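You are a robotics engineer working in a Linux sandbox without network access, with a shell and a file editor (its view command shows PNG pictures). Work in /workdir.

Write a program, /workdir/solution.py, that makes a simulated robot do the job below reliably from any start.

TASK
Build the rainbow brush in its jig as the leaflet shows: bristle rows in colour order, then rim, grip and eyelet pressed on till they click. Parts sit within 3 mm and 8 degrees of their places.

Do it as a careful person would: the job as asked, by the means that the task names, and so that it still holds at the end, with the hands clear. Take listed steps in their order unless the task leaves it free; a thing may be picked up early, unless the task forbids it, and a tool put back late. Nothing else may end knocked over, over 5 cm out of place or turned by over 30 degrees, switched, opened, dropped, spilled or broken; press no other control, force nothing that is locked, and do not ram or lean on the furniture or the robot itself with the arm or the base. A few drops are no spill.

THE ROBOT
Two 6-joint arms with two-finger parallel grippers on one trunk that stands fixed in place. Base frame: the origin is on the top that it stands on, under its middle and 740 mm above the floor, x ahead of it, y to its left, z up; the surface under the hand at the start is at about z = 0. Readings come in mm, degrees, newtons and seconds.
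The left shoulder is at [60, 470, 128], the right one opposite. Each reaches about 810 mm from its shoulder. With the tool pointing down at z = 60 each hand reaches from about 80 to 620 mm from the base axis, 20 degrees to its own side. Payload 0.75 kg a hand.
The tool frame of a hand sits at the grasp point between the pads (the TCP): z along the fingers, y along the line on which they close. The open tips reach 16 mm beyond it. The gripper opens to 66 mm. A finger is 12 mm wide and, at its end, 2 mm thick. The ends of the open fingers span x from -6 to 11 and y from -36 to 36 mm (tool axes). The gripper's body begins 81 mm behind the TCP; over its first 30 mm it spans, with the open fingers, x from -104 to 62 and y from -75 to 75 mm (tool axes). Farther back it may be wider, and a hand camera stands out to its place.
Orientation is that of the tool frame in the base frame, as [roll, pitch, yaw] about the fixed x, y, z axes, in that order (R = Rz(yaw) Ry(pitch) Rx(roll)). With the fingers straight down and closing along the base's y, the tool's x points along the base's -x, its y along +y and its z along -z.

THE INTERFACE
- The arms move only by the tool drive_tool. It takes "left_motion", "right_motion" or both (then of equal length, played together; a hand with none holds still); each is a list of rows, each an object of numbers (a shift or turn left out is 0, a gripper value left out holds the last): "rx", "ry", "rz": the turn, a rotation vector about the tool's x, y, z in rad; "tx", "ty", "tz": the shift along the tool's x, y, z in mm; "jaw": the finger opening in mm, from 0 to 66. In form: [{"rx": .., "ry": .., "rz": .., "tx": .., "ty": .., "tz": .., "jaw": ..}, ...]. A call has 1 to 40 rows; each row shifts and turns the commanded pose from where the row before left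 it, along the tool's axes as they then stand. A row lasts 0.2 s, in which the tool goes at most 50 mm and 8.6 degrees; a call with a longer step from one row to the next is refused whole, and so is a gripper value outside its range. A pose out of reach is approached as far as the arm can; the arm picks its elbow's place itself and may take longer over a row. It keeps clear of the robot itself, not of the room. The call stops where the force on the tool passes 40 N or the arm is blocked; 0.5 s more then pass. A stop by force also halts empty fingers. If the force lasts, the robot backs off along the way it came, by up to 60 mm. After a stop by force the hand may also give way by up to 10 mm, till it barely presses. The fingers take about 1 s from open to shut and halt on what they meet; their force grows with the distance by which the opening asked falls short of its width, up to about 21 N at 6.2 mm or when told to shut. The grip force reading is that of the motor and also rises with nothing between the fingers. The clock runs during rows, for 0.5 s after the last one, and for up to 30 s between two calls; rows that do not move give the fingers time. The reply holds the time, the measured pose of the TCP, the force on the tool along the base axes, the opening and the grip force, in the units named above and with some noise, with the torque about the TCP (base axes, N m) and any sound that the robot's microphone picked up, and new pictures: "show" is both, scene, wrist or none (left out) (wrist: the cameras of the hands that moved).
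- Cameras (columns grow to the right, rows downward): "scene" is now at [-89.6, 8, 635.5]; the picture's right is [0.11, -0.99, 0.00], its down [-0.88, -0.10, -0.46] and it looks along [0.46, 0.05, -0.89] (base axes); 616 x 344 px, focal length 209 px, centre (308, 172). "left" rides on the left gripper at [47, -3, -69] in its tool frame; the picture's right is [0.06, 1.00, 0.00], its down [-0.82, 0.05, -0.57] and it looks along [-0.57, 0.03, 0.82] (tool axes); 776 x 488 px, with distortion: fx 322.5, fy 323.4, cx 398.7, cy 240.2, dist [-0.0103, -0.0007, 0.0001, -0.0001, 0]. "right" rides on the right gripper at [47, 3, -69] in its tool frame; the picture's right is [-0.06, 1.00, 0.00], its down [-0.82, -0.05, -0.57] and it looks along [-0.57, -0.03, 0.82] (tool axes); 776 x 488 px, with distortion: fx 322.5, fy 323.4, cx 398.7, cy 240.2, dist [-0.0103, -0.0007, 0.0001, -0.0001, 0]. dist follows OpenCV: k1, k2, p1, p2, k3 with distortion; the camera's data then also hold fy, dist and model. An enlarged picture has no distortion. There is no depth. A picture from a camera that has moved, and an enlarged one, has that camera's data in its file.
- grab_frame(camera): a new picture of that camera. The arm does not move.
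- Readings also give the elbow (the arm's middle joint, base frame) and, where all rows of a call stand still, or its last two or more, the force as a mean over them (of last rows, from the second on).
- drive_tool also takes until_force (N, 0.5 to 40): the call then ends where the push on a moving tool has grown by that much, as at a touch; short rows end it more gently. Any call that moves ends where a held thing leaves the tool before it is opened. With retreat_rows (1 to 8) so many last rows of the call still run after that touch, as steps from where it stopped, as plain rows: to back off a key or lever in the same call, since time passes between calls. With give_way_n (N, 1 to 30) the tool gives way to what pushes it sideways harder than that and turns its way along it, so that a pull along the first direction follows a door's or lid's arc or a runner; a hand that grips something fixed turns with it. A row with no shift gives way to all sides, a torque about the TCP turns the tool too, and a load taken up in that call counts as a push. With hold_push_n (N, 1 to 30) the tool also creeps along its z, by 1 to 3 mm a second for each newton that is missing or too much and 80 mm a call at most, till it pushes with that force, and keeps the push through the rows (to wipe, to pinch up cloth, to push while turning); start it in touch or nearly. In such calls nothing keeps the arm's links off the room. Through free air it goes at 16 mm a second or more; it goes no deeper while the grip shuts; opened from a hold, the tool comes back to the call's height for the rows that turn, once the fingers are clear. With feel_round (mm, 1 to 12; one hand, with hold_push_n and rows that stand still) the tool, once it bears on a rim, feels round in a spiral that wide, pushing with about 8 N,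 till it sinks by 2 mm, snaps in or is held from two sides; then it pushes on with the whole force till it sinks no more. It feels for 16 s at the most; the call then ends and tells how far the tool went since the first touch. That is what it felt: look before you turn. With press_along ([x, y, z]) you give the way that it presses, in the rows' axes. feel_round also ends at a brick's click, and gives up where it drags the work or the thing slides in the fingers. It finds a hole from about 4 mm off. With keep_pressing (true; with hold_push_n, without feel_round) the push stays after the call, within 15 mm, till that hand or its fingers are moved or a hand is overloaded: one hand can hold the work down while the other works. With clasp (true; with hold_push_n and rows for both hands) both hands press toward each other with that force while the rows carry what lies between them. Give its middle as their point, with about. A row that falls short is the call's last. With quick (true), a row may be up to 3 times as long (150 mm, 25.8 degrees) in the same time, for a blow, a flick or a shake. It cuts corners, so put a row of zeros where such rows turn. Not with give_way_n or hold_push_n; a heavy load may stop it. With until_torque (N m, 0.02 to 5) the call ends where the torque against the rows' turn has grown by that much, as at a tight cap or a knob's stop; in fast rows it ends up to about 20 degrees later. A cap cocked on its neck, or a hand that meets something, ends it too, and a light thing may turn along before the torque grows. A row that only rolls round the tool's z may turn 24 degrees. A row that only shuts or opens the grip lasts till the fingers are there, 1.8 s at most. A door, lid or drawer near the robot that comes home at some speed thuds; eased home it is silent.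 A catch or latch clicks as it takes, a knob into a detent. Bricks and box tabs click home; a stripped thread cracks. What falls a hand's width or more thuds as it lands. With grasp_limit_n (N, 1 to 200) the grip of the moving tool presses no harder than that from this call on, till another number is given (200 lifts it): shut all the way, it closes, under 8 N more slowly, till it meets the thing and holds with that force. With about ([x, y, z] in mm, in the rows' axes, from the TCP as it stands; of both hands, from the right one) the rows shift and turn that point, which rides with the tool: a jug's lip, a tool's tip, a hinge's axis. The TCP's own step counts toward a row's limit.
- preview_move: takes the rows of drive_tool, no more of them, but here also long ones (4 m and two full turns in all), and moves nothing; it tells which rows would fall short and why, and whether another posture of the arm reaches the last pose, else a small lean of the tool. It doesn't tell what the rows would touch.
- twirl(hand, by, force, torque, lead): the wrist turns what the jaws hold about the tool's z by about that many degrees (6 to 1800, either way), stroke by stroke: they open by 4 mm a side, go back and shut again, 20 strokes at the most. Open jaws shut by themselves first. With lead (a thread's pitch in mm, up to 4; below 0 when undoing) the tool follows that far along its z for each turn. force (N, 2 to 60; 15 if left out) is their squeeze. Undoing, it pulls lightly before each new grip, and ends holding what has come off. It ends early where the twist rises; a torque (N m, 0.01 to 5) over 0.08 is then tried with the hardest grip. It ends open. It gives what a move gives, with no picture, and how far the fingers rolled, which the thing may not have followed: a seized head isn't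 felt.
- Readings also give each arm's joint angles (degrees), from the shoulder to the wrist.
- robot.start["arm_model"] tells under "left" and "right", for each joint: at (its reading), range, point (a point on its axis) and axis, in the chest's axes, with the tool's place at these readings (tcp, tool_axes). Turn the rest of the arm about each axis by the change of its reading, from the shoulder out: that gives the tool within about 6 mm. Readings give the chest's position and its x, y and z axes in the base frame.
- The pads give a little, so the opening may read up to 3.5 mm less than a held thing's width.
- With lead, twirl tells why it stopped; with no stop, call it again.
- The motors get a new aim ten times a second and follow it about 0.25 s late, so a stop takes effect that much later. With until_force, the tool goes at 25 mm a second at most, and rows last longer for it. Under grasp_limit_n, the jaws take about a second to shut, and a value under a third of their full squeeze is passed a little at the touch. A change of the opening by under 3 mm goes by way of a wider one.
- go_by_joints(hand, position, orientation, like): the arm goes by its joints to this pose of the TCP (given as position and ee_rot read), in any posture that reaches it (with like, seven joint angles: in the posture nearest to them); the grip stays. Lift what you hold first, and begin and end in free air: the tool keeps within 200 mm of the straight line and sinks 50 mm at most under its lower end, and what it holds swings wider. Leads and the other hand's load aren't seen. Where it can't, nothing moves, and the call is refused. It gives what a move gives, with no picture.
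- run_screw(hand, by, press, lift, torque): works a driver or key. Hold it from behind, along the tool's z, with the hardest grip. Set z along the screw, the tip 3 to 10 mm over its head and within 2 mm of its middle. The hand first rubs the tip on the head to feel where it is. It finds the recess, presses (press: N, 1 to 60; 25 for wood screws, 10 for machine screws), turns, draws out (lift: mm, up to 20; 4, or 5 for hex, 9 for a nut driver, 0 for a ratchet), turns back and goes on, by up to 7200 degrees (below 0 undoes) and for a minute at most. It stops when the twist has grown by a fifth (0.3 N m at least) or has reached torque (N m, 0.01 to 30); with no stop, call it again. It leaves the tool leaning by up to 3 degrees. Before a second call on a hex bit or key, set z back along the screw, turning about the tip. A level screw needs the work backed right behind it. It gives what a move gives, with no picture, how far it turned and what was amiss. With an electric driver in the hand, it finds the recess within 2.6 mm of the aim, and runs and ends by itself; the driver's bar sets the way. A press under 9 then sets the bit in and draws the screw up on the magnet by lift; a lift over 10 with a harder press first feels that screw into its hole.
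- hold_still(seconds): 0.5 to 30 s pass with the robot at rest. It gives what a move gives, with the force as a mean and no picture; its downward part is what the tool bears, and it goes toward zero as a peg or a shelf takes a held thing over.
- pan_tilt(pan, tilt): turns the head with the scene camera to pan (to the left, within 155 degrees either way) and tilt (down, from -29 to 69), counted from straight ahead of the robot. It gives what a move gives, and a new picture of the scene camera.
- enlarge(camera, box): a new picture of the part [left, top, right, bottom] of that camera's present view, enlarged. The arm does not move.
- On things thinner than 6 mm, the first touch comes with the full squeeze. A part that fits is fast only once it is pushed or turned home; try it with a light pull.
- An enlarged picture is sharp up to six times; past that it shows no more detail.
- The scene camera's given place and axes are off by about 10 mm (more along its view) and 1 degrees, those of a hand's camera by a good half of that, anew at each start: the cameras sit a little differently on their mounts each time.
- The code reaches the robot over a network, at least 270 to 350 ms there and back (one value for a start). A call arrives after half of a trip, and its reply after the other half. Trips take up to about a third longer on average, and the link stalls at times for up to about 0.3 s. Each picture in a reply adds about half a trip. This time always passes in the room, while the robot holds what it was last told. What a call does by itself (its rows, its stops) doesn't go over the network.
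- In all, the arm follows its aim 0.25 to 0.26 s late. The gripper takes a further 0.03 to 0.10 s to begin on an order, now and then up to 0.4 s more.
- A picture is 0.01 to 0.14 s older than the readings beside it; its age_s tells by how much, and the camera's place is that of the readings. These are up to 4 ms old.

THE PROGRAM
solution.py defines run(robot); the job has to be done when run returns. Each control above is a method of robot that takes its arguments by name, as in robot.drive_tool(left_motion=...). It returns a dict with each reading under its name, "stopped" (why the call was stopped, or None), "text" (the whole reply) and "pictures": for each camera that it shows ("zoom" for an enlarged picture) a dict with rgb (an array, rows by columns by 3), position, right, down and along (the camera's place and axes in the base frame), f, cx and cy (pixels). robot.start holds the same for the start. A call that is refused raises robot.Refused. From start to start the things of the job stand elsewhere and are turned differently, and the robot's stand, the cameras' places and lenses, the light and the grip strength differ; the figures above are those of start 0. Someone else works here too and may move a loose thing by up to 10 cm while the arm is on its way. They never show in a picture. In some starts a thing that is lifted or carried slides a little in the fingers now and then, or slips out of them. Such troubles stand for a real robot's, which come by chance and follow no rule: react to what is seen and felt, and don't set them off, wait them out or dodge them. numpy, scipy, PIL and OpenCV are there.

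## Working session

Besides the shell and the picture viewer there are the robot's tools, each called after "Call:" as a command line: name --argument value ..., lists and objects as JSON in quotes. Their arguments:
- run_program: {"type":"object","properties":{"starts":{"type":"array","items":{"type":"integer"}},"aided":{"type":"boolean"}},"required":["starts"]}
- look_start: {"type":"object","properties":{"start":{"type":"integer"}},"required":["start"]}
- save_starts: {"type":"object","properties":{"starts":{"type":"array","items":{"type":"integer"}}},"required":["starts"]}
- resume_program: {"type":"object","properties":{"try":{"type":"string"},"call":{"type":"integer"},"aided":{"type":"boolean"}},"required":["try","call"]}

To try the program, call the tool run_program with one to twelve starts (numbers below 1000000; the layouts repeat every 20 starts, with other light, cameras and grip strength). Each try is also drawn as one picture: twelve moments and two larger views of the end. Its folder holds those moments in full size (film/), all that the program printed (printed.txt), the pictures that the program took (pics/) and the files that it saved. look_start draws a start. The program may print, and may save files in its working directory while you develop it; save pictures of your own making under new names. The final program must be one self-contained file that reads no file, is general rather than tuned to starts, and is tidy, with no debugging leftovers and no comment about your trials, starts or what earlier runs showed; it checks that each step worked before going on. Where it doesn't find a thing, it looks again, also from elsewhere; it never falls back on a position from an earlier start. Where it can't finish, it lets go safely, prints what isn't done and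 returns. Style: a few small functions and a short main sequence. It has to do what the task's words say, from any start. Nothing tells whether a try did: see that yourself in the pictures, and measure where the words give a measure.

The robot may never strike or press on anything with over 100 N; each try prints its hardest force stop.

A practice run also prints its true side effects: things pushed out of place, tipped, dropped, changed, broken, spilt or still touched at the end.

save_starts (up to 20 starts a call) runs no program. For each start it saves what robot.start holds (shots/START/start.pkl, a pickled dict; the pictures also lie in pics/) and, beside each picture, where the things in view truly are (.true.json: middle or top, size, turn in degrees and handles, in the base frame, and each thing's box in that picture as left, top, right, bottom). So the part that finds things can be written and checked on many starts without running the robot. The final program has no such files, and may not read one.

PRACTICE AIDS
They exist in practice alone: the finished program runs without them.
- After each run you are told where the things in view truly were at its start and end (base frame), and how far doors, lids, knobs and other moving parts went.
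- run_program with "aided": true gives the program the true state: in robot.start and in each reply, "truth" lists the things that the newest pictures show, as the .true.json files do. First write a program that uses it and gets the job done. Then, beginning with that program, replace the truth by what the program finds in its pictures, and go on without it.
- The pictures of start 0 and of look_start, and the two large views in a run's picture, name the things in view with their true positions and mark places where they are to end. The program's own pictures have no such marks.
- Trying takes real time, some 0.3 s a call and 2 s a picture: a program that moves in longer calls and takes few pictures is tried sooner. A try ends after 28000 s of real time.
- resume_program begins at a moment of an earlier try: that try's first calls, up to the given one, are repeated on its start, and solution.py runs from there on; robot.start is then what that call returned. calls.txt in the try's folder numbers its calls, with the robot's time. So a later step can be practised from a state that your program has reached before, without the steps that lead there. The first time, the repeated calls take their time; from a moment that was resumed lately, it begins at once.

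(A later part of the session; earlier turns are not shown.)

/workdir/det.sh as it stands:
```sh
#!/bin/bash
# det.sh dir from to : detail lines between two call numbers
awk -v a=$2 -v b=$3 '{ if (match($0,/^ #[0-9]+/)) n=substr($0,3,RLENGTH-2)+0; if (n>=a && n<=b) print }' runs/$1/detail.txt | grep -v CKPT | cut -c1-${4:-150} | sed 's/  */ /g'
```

Call:
run_program --starts '[233,253,231,227,200,204,205,206,210,214,215,218]' --aided true

```text
start 233: the program ran to its end; ended at 1145 s after 685 calls; force stops 0; side effects: none; picture: runs/053_start233/film.png
truly, at the start (base frame, mm): red bristle row middle [247.0, 11.0, 14.0], turned -27.0 degrees; orange bristle row middle [99.0, -156.0, 14.0], turned 165.0 degrees; yellow bristle row middle [213.0, 94.0, 14.0], turned -17.0 degrees; green bristle row middle [344.0, -351.0, 14.0], turned -5.0 degrees; teal bristle row middle [51.0, 91.0, 14.0], turned 134.0 degrees; blue bristle row middle [2.0, -79.0, 14.0], turned -152.0 degrees; purple bristle row middle [255.0, 348.0, 14.0], turned -80.0 degrees; brush rim middle [138.0, -321.0, 5.0], turned 170.0 degrees; handle grip middle [91.0, -4.0, 6.0], turned 172.0 degrees; hanging eyelet middle [6.0, -327.0, 7.0], turned 169.0 degrees; eyelet stand middle [135.0, -400.0, 5.0], turned -90.0 degrees; leaflet middle [390.0, 2.0, 133.0], turned -88.0 degrees
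truly, at the end (base frame, mm): orange bristle row middle [169.0, -112.0, 29.0], turned 90.0 degrees; yellow bristle row middle [169.0, -126.0, 29.0], turned 90.0 degrees; green bristle row middle [169.0, -140.0, 29.0], turned 89.0 degrees; teal bristle row middle [169.0, -154.0, 29.0], turned 90.0 degrees; blue bristle row middle [169.0, -168.0, 29.0], turned -90.0 degrees; purple bristle row middle [169.0, -182.0, 29.0], turned 89.0 degrees; brush rim middle [169.0, -140.0, 25.0], turned 89.0 degrees; handle grip middle [170.0, -33.0, 21.0], turned -90.0 degrees; hanging eyelet middle [170.0, 15.0, 20.0], turned 138.0 degrees; eyelet stand middle [135.0, -400.0, 5.0], turned -90.0 degrees
fitted 10 calls 685
troubles 597

start 253: the program ran to its end; ended at 912 s after 582 calls; force stops 0; side effects: none; picture: runs/053_start253/film.png
truly, at the start (base frame, mm): red bristle row middle [247.0, 11.0, 14.0], turned -27.0 degrees; orange bristle row middle [99.0, -156.0, 14.0], turned 165.0 degrees; yellow bristle row middle [213.0, 94.0, 14.0], turned -17.0 degrees; green bristle row middle [344.0, -351.0, 14.0], turned -5.0 degrees; teal bristle row middle [51.0, 91.0, 14.0], turned 134.0 degrees; blue bristle row middle [2.0, -79.0, 14.0], turned -152.0 degrees; purple bristle row middle [255.0, 348.0, 14.0], turned -80.0 degrees; brush rim middle [138.0, -321.0, 5.0], turned 170.0 degrees; handle grip middle [91.0, -4.0, 6.0], turned 172.0 degrees; hanging eyelet middle [6.0, -327.0, 7.0], turned 169.0 degrees; eyelet stand middle [135.0, -400.0, 5.0], turned -90.0 degrees; leaflet middle [390.0, 2.0, 133.0], turned -88.0 degrees
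truly, at the end (base frame, mm): red bristle row middle [170.0, -99.0, 29.0], turned -90.0 degrees; orange bristle row middle [171.0, -113.0, 29.0], turned 90.0 degrees; yellow bristle row middle [171.0, -127.0, 29.0], turned 90.0 degrees; green bristle row middle [171.0, -141.0, 29.0], turned 90.0 degrees; teal bristle row middle [171.0, -155.0, 29.0], turned 90.0 degrees; blue bristle row middle [171.0, -169.0, 29.0], turned -90.0 degrees; purple bristle row middle [171.0, -183.0, 29.0], turned 90.0 degrees; brush rim middle [171.0, -141.0, 25.0], turned 90.0 degrees; handle grip middle [170.0, -34.0, 21.0], turned -90.0 degrees; hanging eyelet middle [170.0, 14.0, 20.0], turned 138.0 degrees; eyelet stand middle [135.0, -400.0, 5.0], turned -90.0 degrees
fitted 10 calls 582
troubles

start 231: the program ran to its end; ended at 856 s after 539 calls; force stops 0; side effects: none; picture: runs/053_start231/film.png
truly, at the start (base frame, mm): red bristle row middle [228.0, -142.0, 14.0], turned -4.0 degrees; orange bristle row middle [26.0, -150.0, 14.0], turned 44.0 degrees; yellow bristle row middle [247.0, 122.0, 14.0], turned 76.0 degrees; green bristle row middle [25.0, -261.0, 14.0], turned -97.0 degrees; teal bristle row middle [131.0, 218.0, 14.0], turned 160.0 degrees; blue bristle row middle [298.0, -328.0, 14.0], turned -109.0 degrees; purple bristle row middle [185.0, 85.0, 14.0], turned 143.0 degrees; brush rim middle [-60.0, -361.0, 5.0], turned 106.0 degrees; handle grip middle [249.0, 34.0, 6.0], turned -153.0 degrees; hanging eyelet middle [112.0, -322.0, 7.0], turned -100.0 degrees; leaflet middle [450.0, -129.0, 133.0], turned -89.0 degrees; brush body middle [170.0, -86.0, 16.0], turned -90.0 degrees
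truly, at the end (base frame, mm): red bristle row middle [170.0, -98.0, 29.0], turned 90.0 degrees; orange bristle row middle [169.0, -112.0, 29.0], turned 89.0 degrees; yellow bristle row middle [169.0, -126.0, 29.0], turned 89.0 degrees; green bristle row middle [169.0, -141.0, 29.0], turned -91.0 degrees; teal bristle row middle [169.0, -155.0, 29.0], turned 90.0 degrees; blue bristle row middle [169.0, -169.0, 29.0], turned -90.0 degrees; purple bristle row middle [168.0, -183.0, 29.0], turned 89.0 degrees; brush rim middle [169.0, -141.0, 25.0], turned -91.0 degrees; handle grip middle [170.0, -34.0, 21.0], turned -90.0 degrees; hanging eyelet middle [171.0, 14.0, 20.0], turned -73.0 degrees; eyelet stand middle [135.0, -400.0, 5.0], turned -90.0 degrees
fitted 10 calls 539
troubles 396

start 227: the program ran to its end; ended at 742 s after 464 calls; force stops 0; side effects: none; picture: runs/053_start227/film.png
truly, at the start (base frame, mm): red bristle row middle [292.0, 227.0, 14.0], turned -140.0 degrees; orange bristle row middle [329.0, -255.0, 14.0], turned -107.0 degrees; yellow bristle row middle [52.0, 84.0, 14.0], turned 4.0 degrees; green bristle row middle [137.0, -318.0, 14.0], turned -69.0 degrees; teal bristle row middle [240.0, 135.0, 14.0], turned -167.0 degrees; blue bristle row middle [191.0, -85.0, 14.0], turned 30.0 degrees; purple bristle row middle [96.0, 24.0, 14.0], turned -4.0 degrees; brush rim middle [128.0, -218.0, 5.0], turned 100.0 degrees; handle grip middle [261.0, 27.0, 6.0], turned 92.0 degrees; brush body middle [320.0, -36.0, 16.0], turned -90.0 degrees; leaflet middle [551.0, -28.0, 133.0], turned -105.0 degrees; eyelet stand middle [285.0, -350.0, 5.0], turned -90.0 degrees
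truly, at the end (base frame, mm): red bristle row middle [320.0, -47.0, 29.0], turned 90.0 degrees; teal bristle row middle [320.0, -103.0, 29.0], turned 90.0 degrees; blue bristle row middle [319.0, -117.0, 29.0], turned 90.0 degrees; brush rim middle [319.0, -90.0, 25.0], turned 90.0 degrees; handle grip middle [320.0, 17.0, 21.0], turned 90.0 degrees; hanging eyelet middle [320.0, 65.0, 20.0], turned 48.0 degrees; eyelet stand middle [285.0, -350.0, 5.0], turned -90.0 degrees
fitted 10 calls 464
troubles

start 200: the program ran to its end; ended at 897 s after 558 calls; force stops 0; side effects: none; picture: runs/053_start200/film.png
truly, at the start (base frame, mm): red bristle row middle [241.0, 36.0, 14.0], turned 180.0 degrees; orange bristle row middle [238.0, -242.0, 14.0], turned 178.0 degrees; yellow bristle row middle [276.0, 296.0, 14.0], turned 49.0 degrees; green bristle row middle [453.0, -212.0, 14.0], turned -57.0 degrees; teal bristle row middle [271.0, -27.0, 14.0], turned 146.0 degrees; blue bristle row middle [484.0, -405.0, 14.0], turned 165.0 degrees; purple bristle row middle [336.0, 206.0, 14.0], turned -51.0 degrees; brush rim middle [134.0, -335.0, 5.0], turned 134.0 degrees; handle grip middle [493.0, 150.0, 6.0], turned -155.0 degrees; hanging eyelet middle [341.0, -295.0, 7.0], turned 63.0 degrees; brush body middle [370.0, -86.0, 16.0], turned -90.0 degrees; leaflet middle [616.0, -133.0, 133.0], turned -96.0 degrees; eyelet stand middle [335.0, -400.0, 5.0], turned -90.0 degrees
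truly, at the end (base frame, mm): red bristle row middle [369.0, -99.0, 29.0], turned -90.0 degrees; yellow bristle row middle [369.0, -126.0, 29.0], turned -90.0 degrees; green bristle row middle [369.0, -140.0, 29.0], turned 90.0 degrees; teal bristle row middle [369.0, -154.0, 29.0], turned 90.0 degrees; purple bristle row middle [369.0, -182.0, 29.0], turned -90.0 degrees; brush rim middle [369.0, -141.0, 25.0], turned -90.0 degrees; handle grip middle [369.0, -34.0, 21.0], turned 90.0 degrees; hanging eyelet middle [370.0, 14.0, 20.0], turned 118.0 degrees; eyelet stand middle [335.0, -400.0, 5.0], turned -90.0 degrees
fitted 10 calls 558
troubles

start 204: the program ran to its end; ended at 977 s after 617 calls; force stops 0; side effects: none; picture: runs/053_start204/film.png
truly, at the start (base frame, mm): red bristle row middle [288.0, 299.0, 14.0], turned -21.0 degrees; orange bristle row middle [296.0, -283.0, 14.0], turned 52.0 degrees; yellow bristle row middle [151.0, -57.0, 14.0], turned -23.0 degrees; green bristle row middle [290.0, -62.0, 14.0], turned -123.0 degrees; teal bristle row middle [499.0, 235.0, 14.0], turned 169.0 degrees; blue bristle row middle [204.0, -324.0, 14.0], turned -50.0 degrees; purple bristle row middle [325.0, 239.0, 14.0], turned 114.0 degrees; brush rim middle [172.0, -165.0, 5.0], turned 133.0 degrees; handle grip middle [441.0, 106.0, 6.0], turned -98.0 degrees; hanging eyelet middle [523.0, -80.0, 7.0], turned 100.0 degrees; brush body middle [370.0, -86.0, 16.0], turned -90.0 degrees; leaflet middle [661.0, -33.0, 133.0], turned -89.0 degrees; eyelet stand middle [335.0, -400.0, 5.0], turned -90.0 degrees
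truly, at the end (base frame, mm): red bristle row middle [370.0, -99.0, 29.0], turned -90.0 degrees; orange bristle row middle [369.0, -113.0, 29.0], turned 90.0 degrees; yellow bristle row middle [370.0, -126.0, 29.0], turned -90.0 degrees; green bristle row middle [370.0, -141.0, 29.0], turned -90.0 degrees; teal bristle row middle [370.0, -155.0, 29.0], turned -90.0 degrees; blue bristle row middle [369.0, -169.0, 29.0], turned -90.0 degrees; purple bristle row middle [369.0, -182.0, 29.0], turned 90.0 degrees; brush rim middle [369.0, -141.0, 25.0], turned 90.0 degrees; handle grip middle [370.0, -34.0, 21.0], turned -90.0 degrees; hanging eyelet middle [370.0, 14.0, 20.0], turned -75.0 degrees; eyelet stand middle [335.0, -400.0, 5.0], turned -90.0 degrees
fitted 10 calls 617
troubles 453 521

start 205: the program ran to its end; ended at 2067 s after 817 calls; force stops 0; side effects: none; picture: runs/053_start205/film.png
truly, at the start (base frame, mm): red bristle row middle [246.0, 74.0, 14.0], turned 142.0 degrees; orange bristle row middle [457.0, -320.0, 14.0], turned 119.0 degrees; yellow bristle row middle [405.0, 282.0, 14.0], turned -127.0 degrees; green bristle row middle [447.0, -240.0, 14.0], turned 16.0 degrees; teal bristle row middle [256.0, 122.0, 14.0], turned 83.0 degrees; blue bristle row middle [410.0, -357.0, 14.0], turned 153.0 degrees; purple bristle row middle [322.0, 68.0, 14.0], turned -134.0 degrees; brush rim middle [393.0, -497.0, 5.0], turned -2.0 degrees; handle grip middle [194.0, -38.0, 6.0], turned 113.0 degrees; hanging eyelet middle [193.0, -216.0, 7.0], turned -32.0 degrees; brush body middle [370.0, -86.0, 16.0], turned -90.0 degrees; leaflet middle [651.0, -111.0, 133.0], turned -88.0 degrees; eyelet stand middle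 [335.0, -400.0, 5.0], turned -90.0 degrees
truly, at the end (base frame, mm): red bristle row middle [370.0, -98.0, 29.0], turned 89.0 degrees; orange bristle row middle [370.0, -112.0, 29.0], turned -90.0 degrees; yellow bristle row middle [370.0, -126.0, 29.0], turned 89.0 degrees; green bristle row middle [369.0, -140.0, 29.0], turned 89.0 degrees; teal bristle row middle [369.0, -154.0, 29.0], turned 89.0 degrees; purple bristle row middle [369.0, -182.0, 29.0], turned -91.0 degrees; brush rim middle [369.0, -140.0, 25.0], turned 89.0 degrees; handle grip middle [266.0, -76.0, 6.0], turned 180.0 degrees; hanging eyelet middle [371.0, 15.0, 20.0], turned -137.0 degrees; eyelet stand middle [335.0, -400.0, 5.0], turned -90.0 degrees
fitted 10 calls 817
troubles 426 480 693

start 206: the program ran to its end; ended at 1046 s after 675 calls; force stops 0; side effects: none; picture: runs/053_start206/film.png
truly, at the start (base frame, mm): red bristle row middle [311.0, 169.0, 14.0], turned -149.0 degrees; orange bristle row middle [453.0, -25.0, 14.0], turned 110.0 degrees; yellow bristle row middle [205.0, 114.0, 14.0], turned 162.0 degrees; green bristle row middle [470.0, -202.0, 14.0], turned -120.0 degrees; teal bristle row middle [228.0, 46.0, 14.0], turned -115.0 degrees; blue bristle row middle [530.0, -425.0, 14.0], turned -117.0 degrees; purple bristle row middle [408.0, 201.0, 14.0], turned 133.0 degrees; brush rim middle [259.0, -176.0, 5.0], turned -97.0 degrees; handle grip middle [408.0, 105.0, 6.0], turned 68.0 degrees; hanging eyelet middle [393.0, -323.0, 7.0], turned -96.0 degrees; brush body middle [370.0, -86.0, 16.0], turned -90.0 degrees; leaflet middle [651.0, -15.0, 133.0], turned -90.0 degrees; eyelet stand middle [335.0, -400.0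, 5.0], turned -90.0 degrees
truly, at the end (base frame, mm): red bristle row middle [370.0, -98.0, 29.0], turned 89.0 degrees; orange bristle row middle [370.0, -112.0, 29.0], turned 90.0 degrees; yellow bristle row middle [369.0, -126.0, 29.0], turned 89.0 degrees; green bristle row middle [369.0, -140.0, 29.0], turned 90.0 degrees; teal bristle row middle [369.0, -154.0, 29.0], turned -90.0 degrees; blue bristle row middle [369.0, -168.0, 29.0], turned -91.0 degrees; purple bristle row middle [369.0, -182.0, 29.0], turned 89.0 degrees; brush rim middle [369.0, -140.0, 25.0], turned -90.0 degrees; handle grip middle [370.0, -33.0, 21.0], turned 90.0 degrees; hanging eyelet middle [370.0, 15.0, 20.0], turned 72.0 degrees; eyelet stand middle [335.0, -400.0, 5.0], turned -90.0 degrees
fitted 10 calls 675
troubles 449 540 618

start 210: the program ran to its end; ended at 941 s after 603 calls; force stops 0; side effects: none; picture: runs/053_start210/film.png
truly, at the start (base frame, mm): red bristle row middle [232.0, 150.0, 14.0], turned -25.0 degrees; orange bristle row middle [428.0, -47.0, 14.0], turned 95.0 degrees; yellow bristle row middle [244.0, 85.0, 14.0], turned -7.0 degrees; green bristle row middle [404.0, -395.0, 14.0], turned 0.0 degrees; teal bristle row middle [167.0, 30.0, 14.0], turned 65.0 degrees; blue bristle row middle [331.0, -210.0, 14.0], turned 96.0 degrees; purple bristle row middle [423.0, 38.0, 14.0], turned 16.0 degrees; brush rim middle [189.0, -114.0, 5.0], turned -128.0 degrees; handle grip middle [374.0, 297.0, 6.0], turned 29.0 degrees; hanging eyelet middle [275.0, -272.0, 7.0], turned 89.0 degrees; brush body middle [320.0, -36.0, 16.0], turned -90.0 degrees; leaflet middle [588.0, 36.0, 133.0], turned -97.0 degrees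; eyelet stand middle [285.0, -350.0, 5.0], turned -90.0 degrees
truly, at the end (base frame, mm): yellow bristle row middle [319.0, -76.0, 29.0], turned 90.0 degrees; purple bristle row middle [319.0, -132.0, 29.0], turned 91.0 degrees; brush rim middle [319.0, -90.0, 25.0], turned -90.0 degrees; handle grip middle [320.0, 17.0, 21.0], turned -90.0 degrees; hanging eyelet middle [320.0, 65.0, 20.0], turned -91.0 degrees; eyelet stand middle [285.0, -350.0, 5.0], turned -90.0 degrees
fitted 10 calls 603
troubles 549

start 214: the program ran to its end; ended at 819 s after 540 calls; force stops 0; side effects: none; picture: runs/053_start214/film.png
truly, at the start (base frame, mm): red bristle row middle [314.0, 170.0, 14.0], turned 73.0 degrees; orange bristle row middle [215.0, 78.0, 14.0], turned 170.0 degrees; yellow bristle row middle [271.0, 412.0, 14.0], turned -136.0 degrees; green bristle row middle [183.0, -368.0, 14.0], turned 85.0 degrees; teal bristle row middle [113.0, 269.0, 14.0], turned -41.0 degrees; blue bristle row middle [408.0, -126.0, 14.0], turned 92.0 degrees; purple bristle row middle [273.0, 284.0, 14.0], turned 54.0 degrees; brush rim middle [122.0, -198.0, 5.0], turned -99.0 degrees; handle grip middle [218.0, -34.0, 6.0], turned -96.0 degrees; eyelet stand middle [285.0, -300.0, 5.0], turned -90.0 degrees
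truly, at the end (base frame, mm): red bristle row middle [320.0, 2.0, 29.0], turned 90.0 degrees; yellow bristle row middle [320.0, -26.0, 29.0], turned -90.0 degrees; green bristle row middle [320.0, -39.0, 29.0], turned -90.0 degrees; teal bristle row middle [320.0, -54.0, 29.0], turned 90.0 degrees; blue bristle row middle [320.0, -68.0, 29.0], turned 90.0 degrees; purple bristle row middle [320.0, -81.0, 29.0], turned -89.0 degrees; brush rim middle [320.0, -40.0, 25.0], turned -90.0 degrees; handle grip middle [320.0, 67.0, 21.0], turned -90.0 degrees; hanging eyelet middle [320.0, 115.0, 20.0], turned 17.0 degrees; eyelet stand middle [285.0, -300.0, 5.0], turned -90.0 degrees
fitted 10 calls 540
troubles

start 215: the program ran to its end; ended at 776 s after 503 calls; force stops 0; side effects: none; picture: runs/053_start215/film.png
truly, at the start (base frame, mm): red bristle row middle [396.0, 339.0, 14.0], turned 111.0 degrees; orange bristle row middle [438.0, -41.0, 14.0], turned 9.0 degrees; yellow bristle row middle [229.0, -38.0, 14.0], turned 73.0 degrees; green bristle row middle [481.0, -417.0, 14.0], turned -144.0 degrees; teal bristle row middle [227.0, 15.0, 14.0], turned 58.0 degrees; blue bristle row middle [310.0, -346.0, 14.0], turned 147.0 degrees; purple bristle row middle [259.0, 101.0, 14.0], turned 120.0 degrees; brush rim middle [272.0, -479.0, 5.0], turned 168.0 degrees; handle grip middle [408.0, 162.0, 6.0], turned -105.0 degrees; hanging eyelet middle [468.0, -202.0, 7.0], turned -135.0 degrees; brush body middle [370.0, -86.0, 16.0], turned -90.0 degrees; leaflet middle [645.0, -62.0, 133.0], turned -91.0 degrees; eyelet stand middle [335.0, -400.0, 5.0], turned -90.0 degrees
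truly, at the end (base frame, mm): red bristle row middle [370.0, -99.0, 29.0], turned 89.0 degrees; yellow bristle row middle [369.0, -127.0, 29.0], turned 89.0 degrees; teal bristle row middle [369.0, -154.0, 29.0], turned 89.0 degrees; purple bristle row middle [369.0, -183.0, 29.0], turned 90.0 degrees; brush rim middle [369.0, -140.0, 25.0], turned -90.0 degrees; handle grip middle [370.0, -33.0, 21.0], turned -90.0 degrees; hanging eyelet middle [370.0, 15.0, 20.0], turned -46.0 degrees; eyelet stand middle [335.0, -400.0, 5.0], turned -90.0 degrees
fitted 10 calls 503
troubles

start 218: the program ran to its end; ended at 1041 s after 624 calls; force stops 0; side effects: none; picture: runs/053_start218/film.png
truly, at the start (base frame, mm): red bristle row middle [541.0, 52.0, 14.0], turned -121.0 degrees; orange bristle row middle [324.0, -389.0, 14.0], turned -12.0 degrees; yellow bristle row middle [412.0, 143.0, 14.0], turned -129.0 degrees; green bristle row middle [208.0, -299.0, 14.0], turned -94.0 degrees; teal bristle row middle [253.0, 28.0, 14.0], turned 79.0 degrees; blue bristle row middle [523.0, -139.0, 14.0], turned -21.0 degrees; purple bristle row middle [505.0, 93.0, 14.0], turned 149.0 degrees; brush rim middle [252.0, -200.0, 5.0], turned -120.0 degrees; handle grip middle [357.0, -133.0, 6.0], turned 85.0 degrees; hanging eyelet middle [280.0, -370.0, 7.0], turned -9.0 degrees; brush body middle [420.0, -36.0, 16.0], turned -90.0 degrees; eyelet stand middle [385.0, -350.0, 5.0], turned -90.0 degrees; leaflet middle [709.0, -37.0, 133.0], turned -91.0 degrees
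truly, at the end (base frame, mm): red bristle row middle [420.0, -47.0, 29.0], turned -90.0 degrees; orange bristle row middle [420.0, -61.0, 29.0], turned -91.0 degrees; yellow bristle row middle [419.0, -76.0, 29.0], turned 89.0 degrees; green bristle row middle [419.0, -89.0, 29.0], turned -91.0 degrees; teal bristle row middle [419.0, -103.0, 29.0], turned 90.0 degrees; blue bristle row middle [419.0, -117.0, 29.0], turned 89.0 degrees; purple bristle row middle [419.0, -132.0, 29.0], turned -91.0 degrees; brush rim middle [419.0, -90.0, 25.0], turned -90.0 degrees; handle grip middle [420.0, 17.0, 21.0], turned -90.0 degrees; hanging eyelet middle [421.0, 65.0, 20.0], turned 108.0 degrees; eyelet stand middle [385.0, -350.0, 5.0], turned -90.0 degrees
fitted 10 calls 624
troubles 142 518
```

```bash
cd /workdir; ./det.sh 053_start205 405 560 200 | grep -v -E "^ #[0-9]+ (jig|hanging|handle|brush|red|orange|yellow|green|teal|blue|purple)" | cut -c1-200
```

```text
 seen [-2.17 1.04 -4.44] [-1.6 1.2 3.9 -0. 27.8 -1.5] [([369.0, 13.0, 24.0], -10.0, 30)]
 MISS hanging eyelet 407
 resync 411 [-3.43 -4.36 1.14]
 hover 413 [ 5.31 -3.62 9.84] held [-7. 0.7 -4.3 2. 31.5 -0.7]
 resync 414 [-2.98 -5.43 1.01]
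 hover 416 [ 5.77 -2.59 5.09] held [-7. 0.7 -4.1 2. 31.7 -0.7]
 resync 417 [-3.44 -4.94 0.51]
 hover 419 [ 5.33 -3.51 4.37] held [-7. 0.8 -4.2 2.1 31.7 -0.7]
 resync 420 [-3.24 -6.25 -2.47]
 hover 422 [ 5.24 -2.34 5.54] held [-7.1 0.8 -4.2 2.2 31.7 -0.7]
 shallow [ 0.16 -2.77 0.49]
 dip [ 0.61 -2.56 0.16] [-2.6, -4.5, 4.3] [([365.0, 12.0, 28.0], -9.0, 27)]
 push [ 6.36 6.47 -0.24] [1.0, 2.1, 6.0] [([374.0, 6.0, 28.0], -10.0, 27)]
 #426 None ['heard: pop']
Trying the hanging eyelet again: the right arm does not get where it is sent
 TROUBLE 426 [([306.0, 16.0, 8.0], -99.0, 62)]
 set down 437 right right [300. -80. 0. 0. 0. 0.] 0.0 [([304.0, 19.0, 7.0], -123.0, 58)]
 find 443 ['0 0.28', '32 0.21', '57 0.24', '90 0.27', '180 0.20', '0 0.21', '32 0.16', '57 0.34', '90 0.25', '180 0.09'] [236.6 -65.4 -6. -25.8 -14.6 73.3] tilt 28 [([304.0, 19.0, 7.0], -123.0, 58
 find 447 ['0 0.34', '32 0.21', '57 0.23', '90 0.29', '180 0.17', '0 0.25', '32 0.20', '57 0.28', '90 0.32', '180 0.15'] [274.8 -72.2 0.2 0. 0. 0. ] tilt 0 [([304.0, 19.0, 7.0], -123.0, 58)
 find 457 ['0 0.37', '32 0.23', '57 0.27', '90 0.23', '180 0.18', '0 0.28', '32 0.26', '57 0.26', '90 0.21', '180 0.21'] [277.6 -77. 1.4 0. 0. 0. ] tilt 0 [([304.0, 19.0, 7.0], -123.0, 58)
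survey 470 {'hangi': ([322.0, 23.0], 9)}
 find 476 ['0 0.38', '32 0.33', '57 0.61', '90 0.40', '180 0.30', '0 0.30', '32 0.47', '57 0.48', '90 0.51', '180 0.25'] [299.5 15.2 -0.9 0. 0. 28.9] tilt 0 [([304.0, 19.0, 7.0], -123.0, 58)
Trying the hanging eyelet again: the hanging eyelet is not where it was
 TROUBLE 480 [([304.0, 19.0, 7.0], -123.0, 58)]
survey 495 {'hangi': ([322.0, 23.0], 9)}
 find 501 ['0 0.34', '32 0.23', '57 0.26', '90 0.29', '180 0.13', '0 0.28', '32 0.19', '57 0.37', '90 0.29', '180 0.10'] [249.4 -66.2 -6.3 4. 17.3 97.1] tilt 16 [([304.0, 19.0, 7.0], -123.0, 58
 find 505 ['0 0.36', '32 0.19', '57 0.29', '90 0.25', '180 0.18', '0 0.27', '32 0.16', '57 0.34', '90 0.40', '180 0.13'] [239.1 -79.3 18.3 7.6 9.8 -88.6] tilt 11 [([304.0, 19.0, 7.0], -123.0, 58
 find 515 ['0 0.35', '32 0.31', '57 0.27', '90 0.37', '180 0.23', '0 0.30', '32 0.22', '57 0.28', '90 0.26', '180 0.13'] [ 230.9 -80.1 -0. -0. -0. -177.9] tilt 0 [([304.0, 19.0, 7.0], -123.
 find 519 ['0 0.44', '32 0.26', '57 0.29', '90 0.32', '180 0.24', '0 0.26', '32 0.19', '57 0.20', '90 0.33', '180 0.15'] [235.2 -79.5 -1.2 0. 0. 0. ] tilt 0 [([304.0, 19.0, 7.0], -123.0, 58)
 find 529 ['0 0.18', '32 0.12', '57 0.26', '90 0.27', '180 0.12', '0 0.12', '32 0.12', '57 0.15', '90 0.14', '180 0.14'] [ 334.9 -408.7 -0.6 0. 0. -89.6] tilt 0 [([304.0, 19.0, 7.0], -123.
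 find 533 ['0 0.20', '32 0.07', '57 0.08', '90 0.13', '180 0.02', '0 0.10', '32 0.03', '57 0.17', '90 0.19', '180 0.03'] [ 335.3 -409.1 -0.2 0. 0. 0. ] tilt 0 [([304.0, 19.0, 7.0], -123.
 find 539 ['0 0.11', '32 0.04', '57 0.22', '90 0.07', '180 -0.00', '0 0.03', '32 0.08', '57 0.18', '90 0.16', '180 -0.09'] [ 462.5 -266.5 0.1 0. 0. 1. ] tilt 0 [([304.0, 19.0, 7.0], -12
 find 543 ['0 0.12', '32 0.03', '57 0.10', '90 0.22', '180 0.01', '0 0.23', '32 0.18', '57 0.20', '90 0.18', '180 0.19'] [ 410.7 -230.1 27.2 2.7 -9.8 0. ] tilt 10 [([304.0, 19.0, 7.0], -123
```

```bash
cd /workdir; for d in runs/053_*; do grep -E -A1 "^Trying" $d/detail.txt | grep -v '^--' | paste - - | cut -c1-250 | sed "s/^/${d: -3} /; s/Trying the//; s/; the commanded pose is now the measured one//"; grep -E "resync|MISS" $d/detail.txt | paste -s | cut -c1-200; done | grep .
```

```text
204  handle grip again: the handle grip sits too deep in the fingers	  TROUBLE 453 [([371.0, -32.0, 38.0], -90.0, 1)]
204  hanging eyelet again: the fingers have missed the hanging eyelet	  TROUBLE 521 [([523.0, -77.0, 7.0], 101.0, 0)]
  MISS handle grip 437	  MISS handle grip 450
205  hanging eyelet again: the right arm does not get where it is sent	  TROUBLE 426 [([306.0, 16.0, 8.0], -99.0, 62)]
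205  hanging eyelet again: the hanging eyelet is not where it was	  TROUBLE 480 [([304.0, 19.0, 7.0], -123.0, 58)]
205  hanging eyelet again: the hanging eyelet is not where it was	  TROUBLE 693 [([304.0, 19.0, 7.0], -123.0, 58)]
  MISS hanging eyelet 407	  resync 411 [-3.43 -4.36  1.14]	  resync 414 [-2.98 -5.43  1.01]	  resync 417 [-3.44 -4.94  0.51]	  resync 420 [-3.24 -6.25 -2.47]
206  handle grip again: the handle grip is not where it was	  TROUBLE 449 [([318.0, 140.0, 6.0], 48.0, 0)]
206  handle grip again: the handle grip does not go into its seat	  TROUBLE 540 [([369.0, -32.0, 41.0], 89.0, 3)]
206  hanging eyelet again: the hanging eyelet sits too deep in the fingers	  TROUBLE 618 [([370.0, 15.0, 39.0], -39.0, 3)]
  MISS yellow bristle row 212	  MISS teal bristle row 292	  MISS handle grip 497	  MISS handle grip 510	  MISS handle grip 525	  MISS handle grip 538	  MISS hanging eyelet 615
210  hanging eyelet again: the hanging eyelet sits too deep in the fingers	  TROUBLE 549 [([320.0, 64.0, 44.0], 151.0, 8)]
  MISS yellow bristle row 205	  MISS teal bristle row 278	  MISS blue bristle row 319	  MISS hanging eyelet 546
  MISS red bristle row 111	  MISS red bristle row 120	  MISS orange bristle row 162	  MISS green bristle row 240	  MISS hanging eyelet 483
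218  orange bristle row again: the right arm does not get where it is sent	  TROUBLE 142 [([434.0, -75.0, 38.0], 90.0, 11)]
218  handle grip again: the handle grip sits too deep in the fingers	  TROUBLE 518 [([421.0, 15.0, 53.0], -90.0, 8)]
  MISS green bristle row 283
231  brush rim again: the right arm was stopped in row 14 (right hand): the held thing left the tool	  TROUBLE 396 [([-68.0, -339.0, 5.0], 104.0, 0)]
233  hanging eyelet again: the right arm was stopped in row 32 (right hand): the arm was blocked (arm near the robot's body)	  TROUBLE 597 [([6.0, -327.0, 7.0], 169.0, 0)]
  MISS yellow bristle row 193	  MISS yellow bristle row 205	  MISS yellow bristle row 217	  MISS teal bristle row 294	  MISS teal bristle row 304
  MISS green bristle row 210
```

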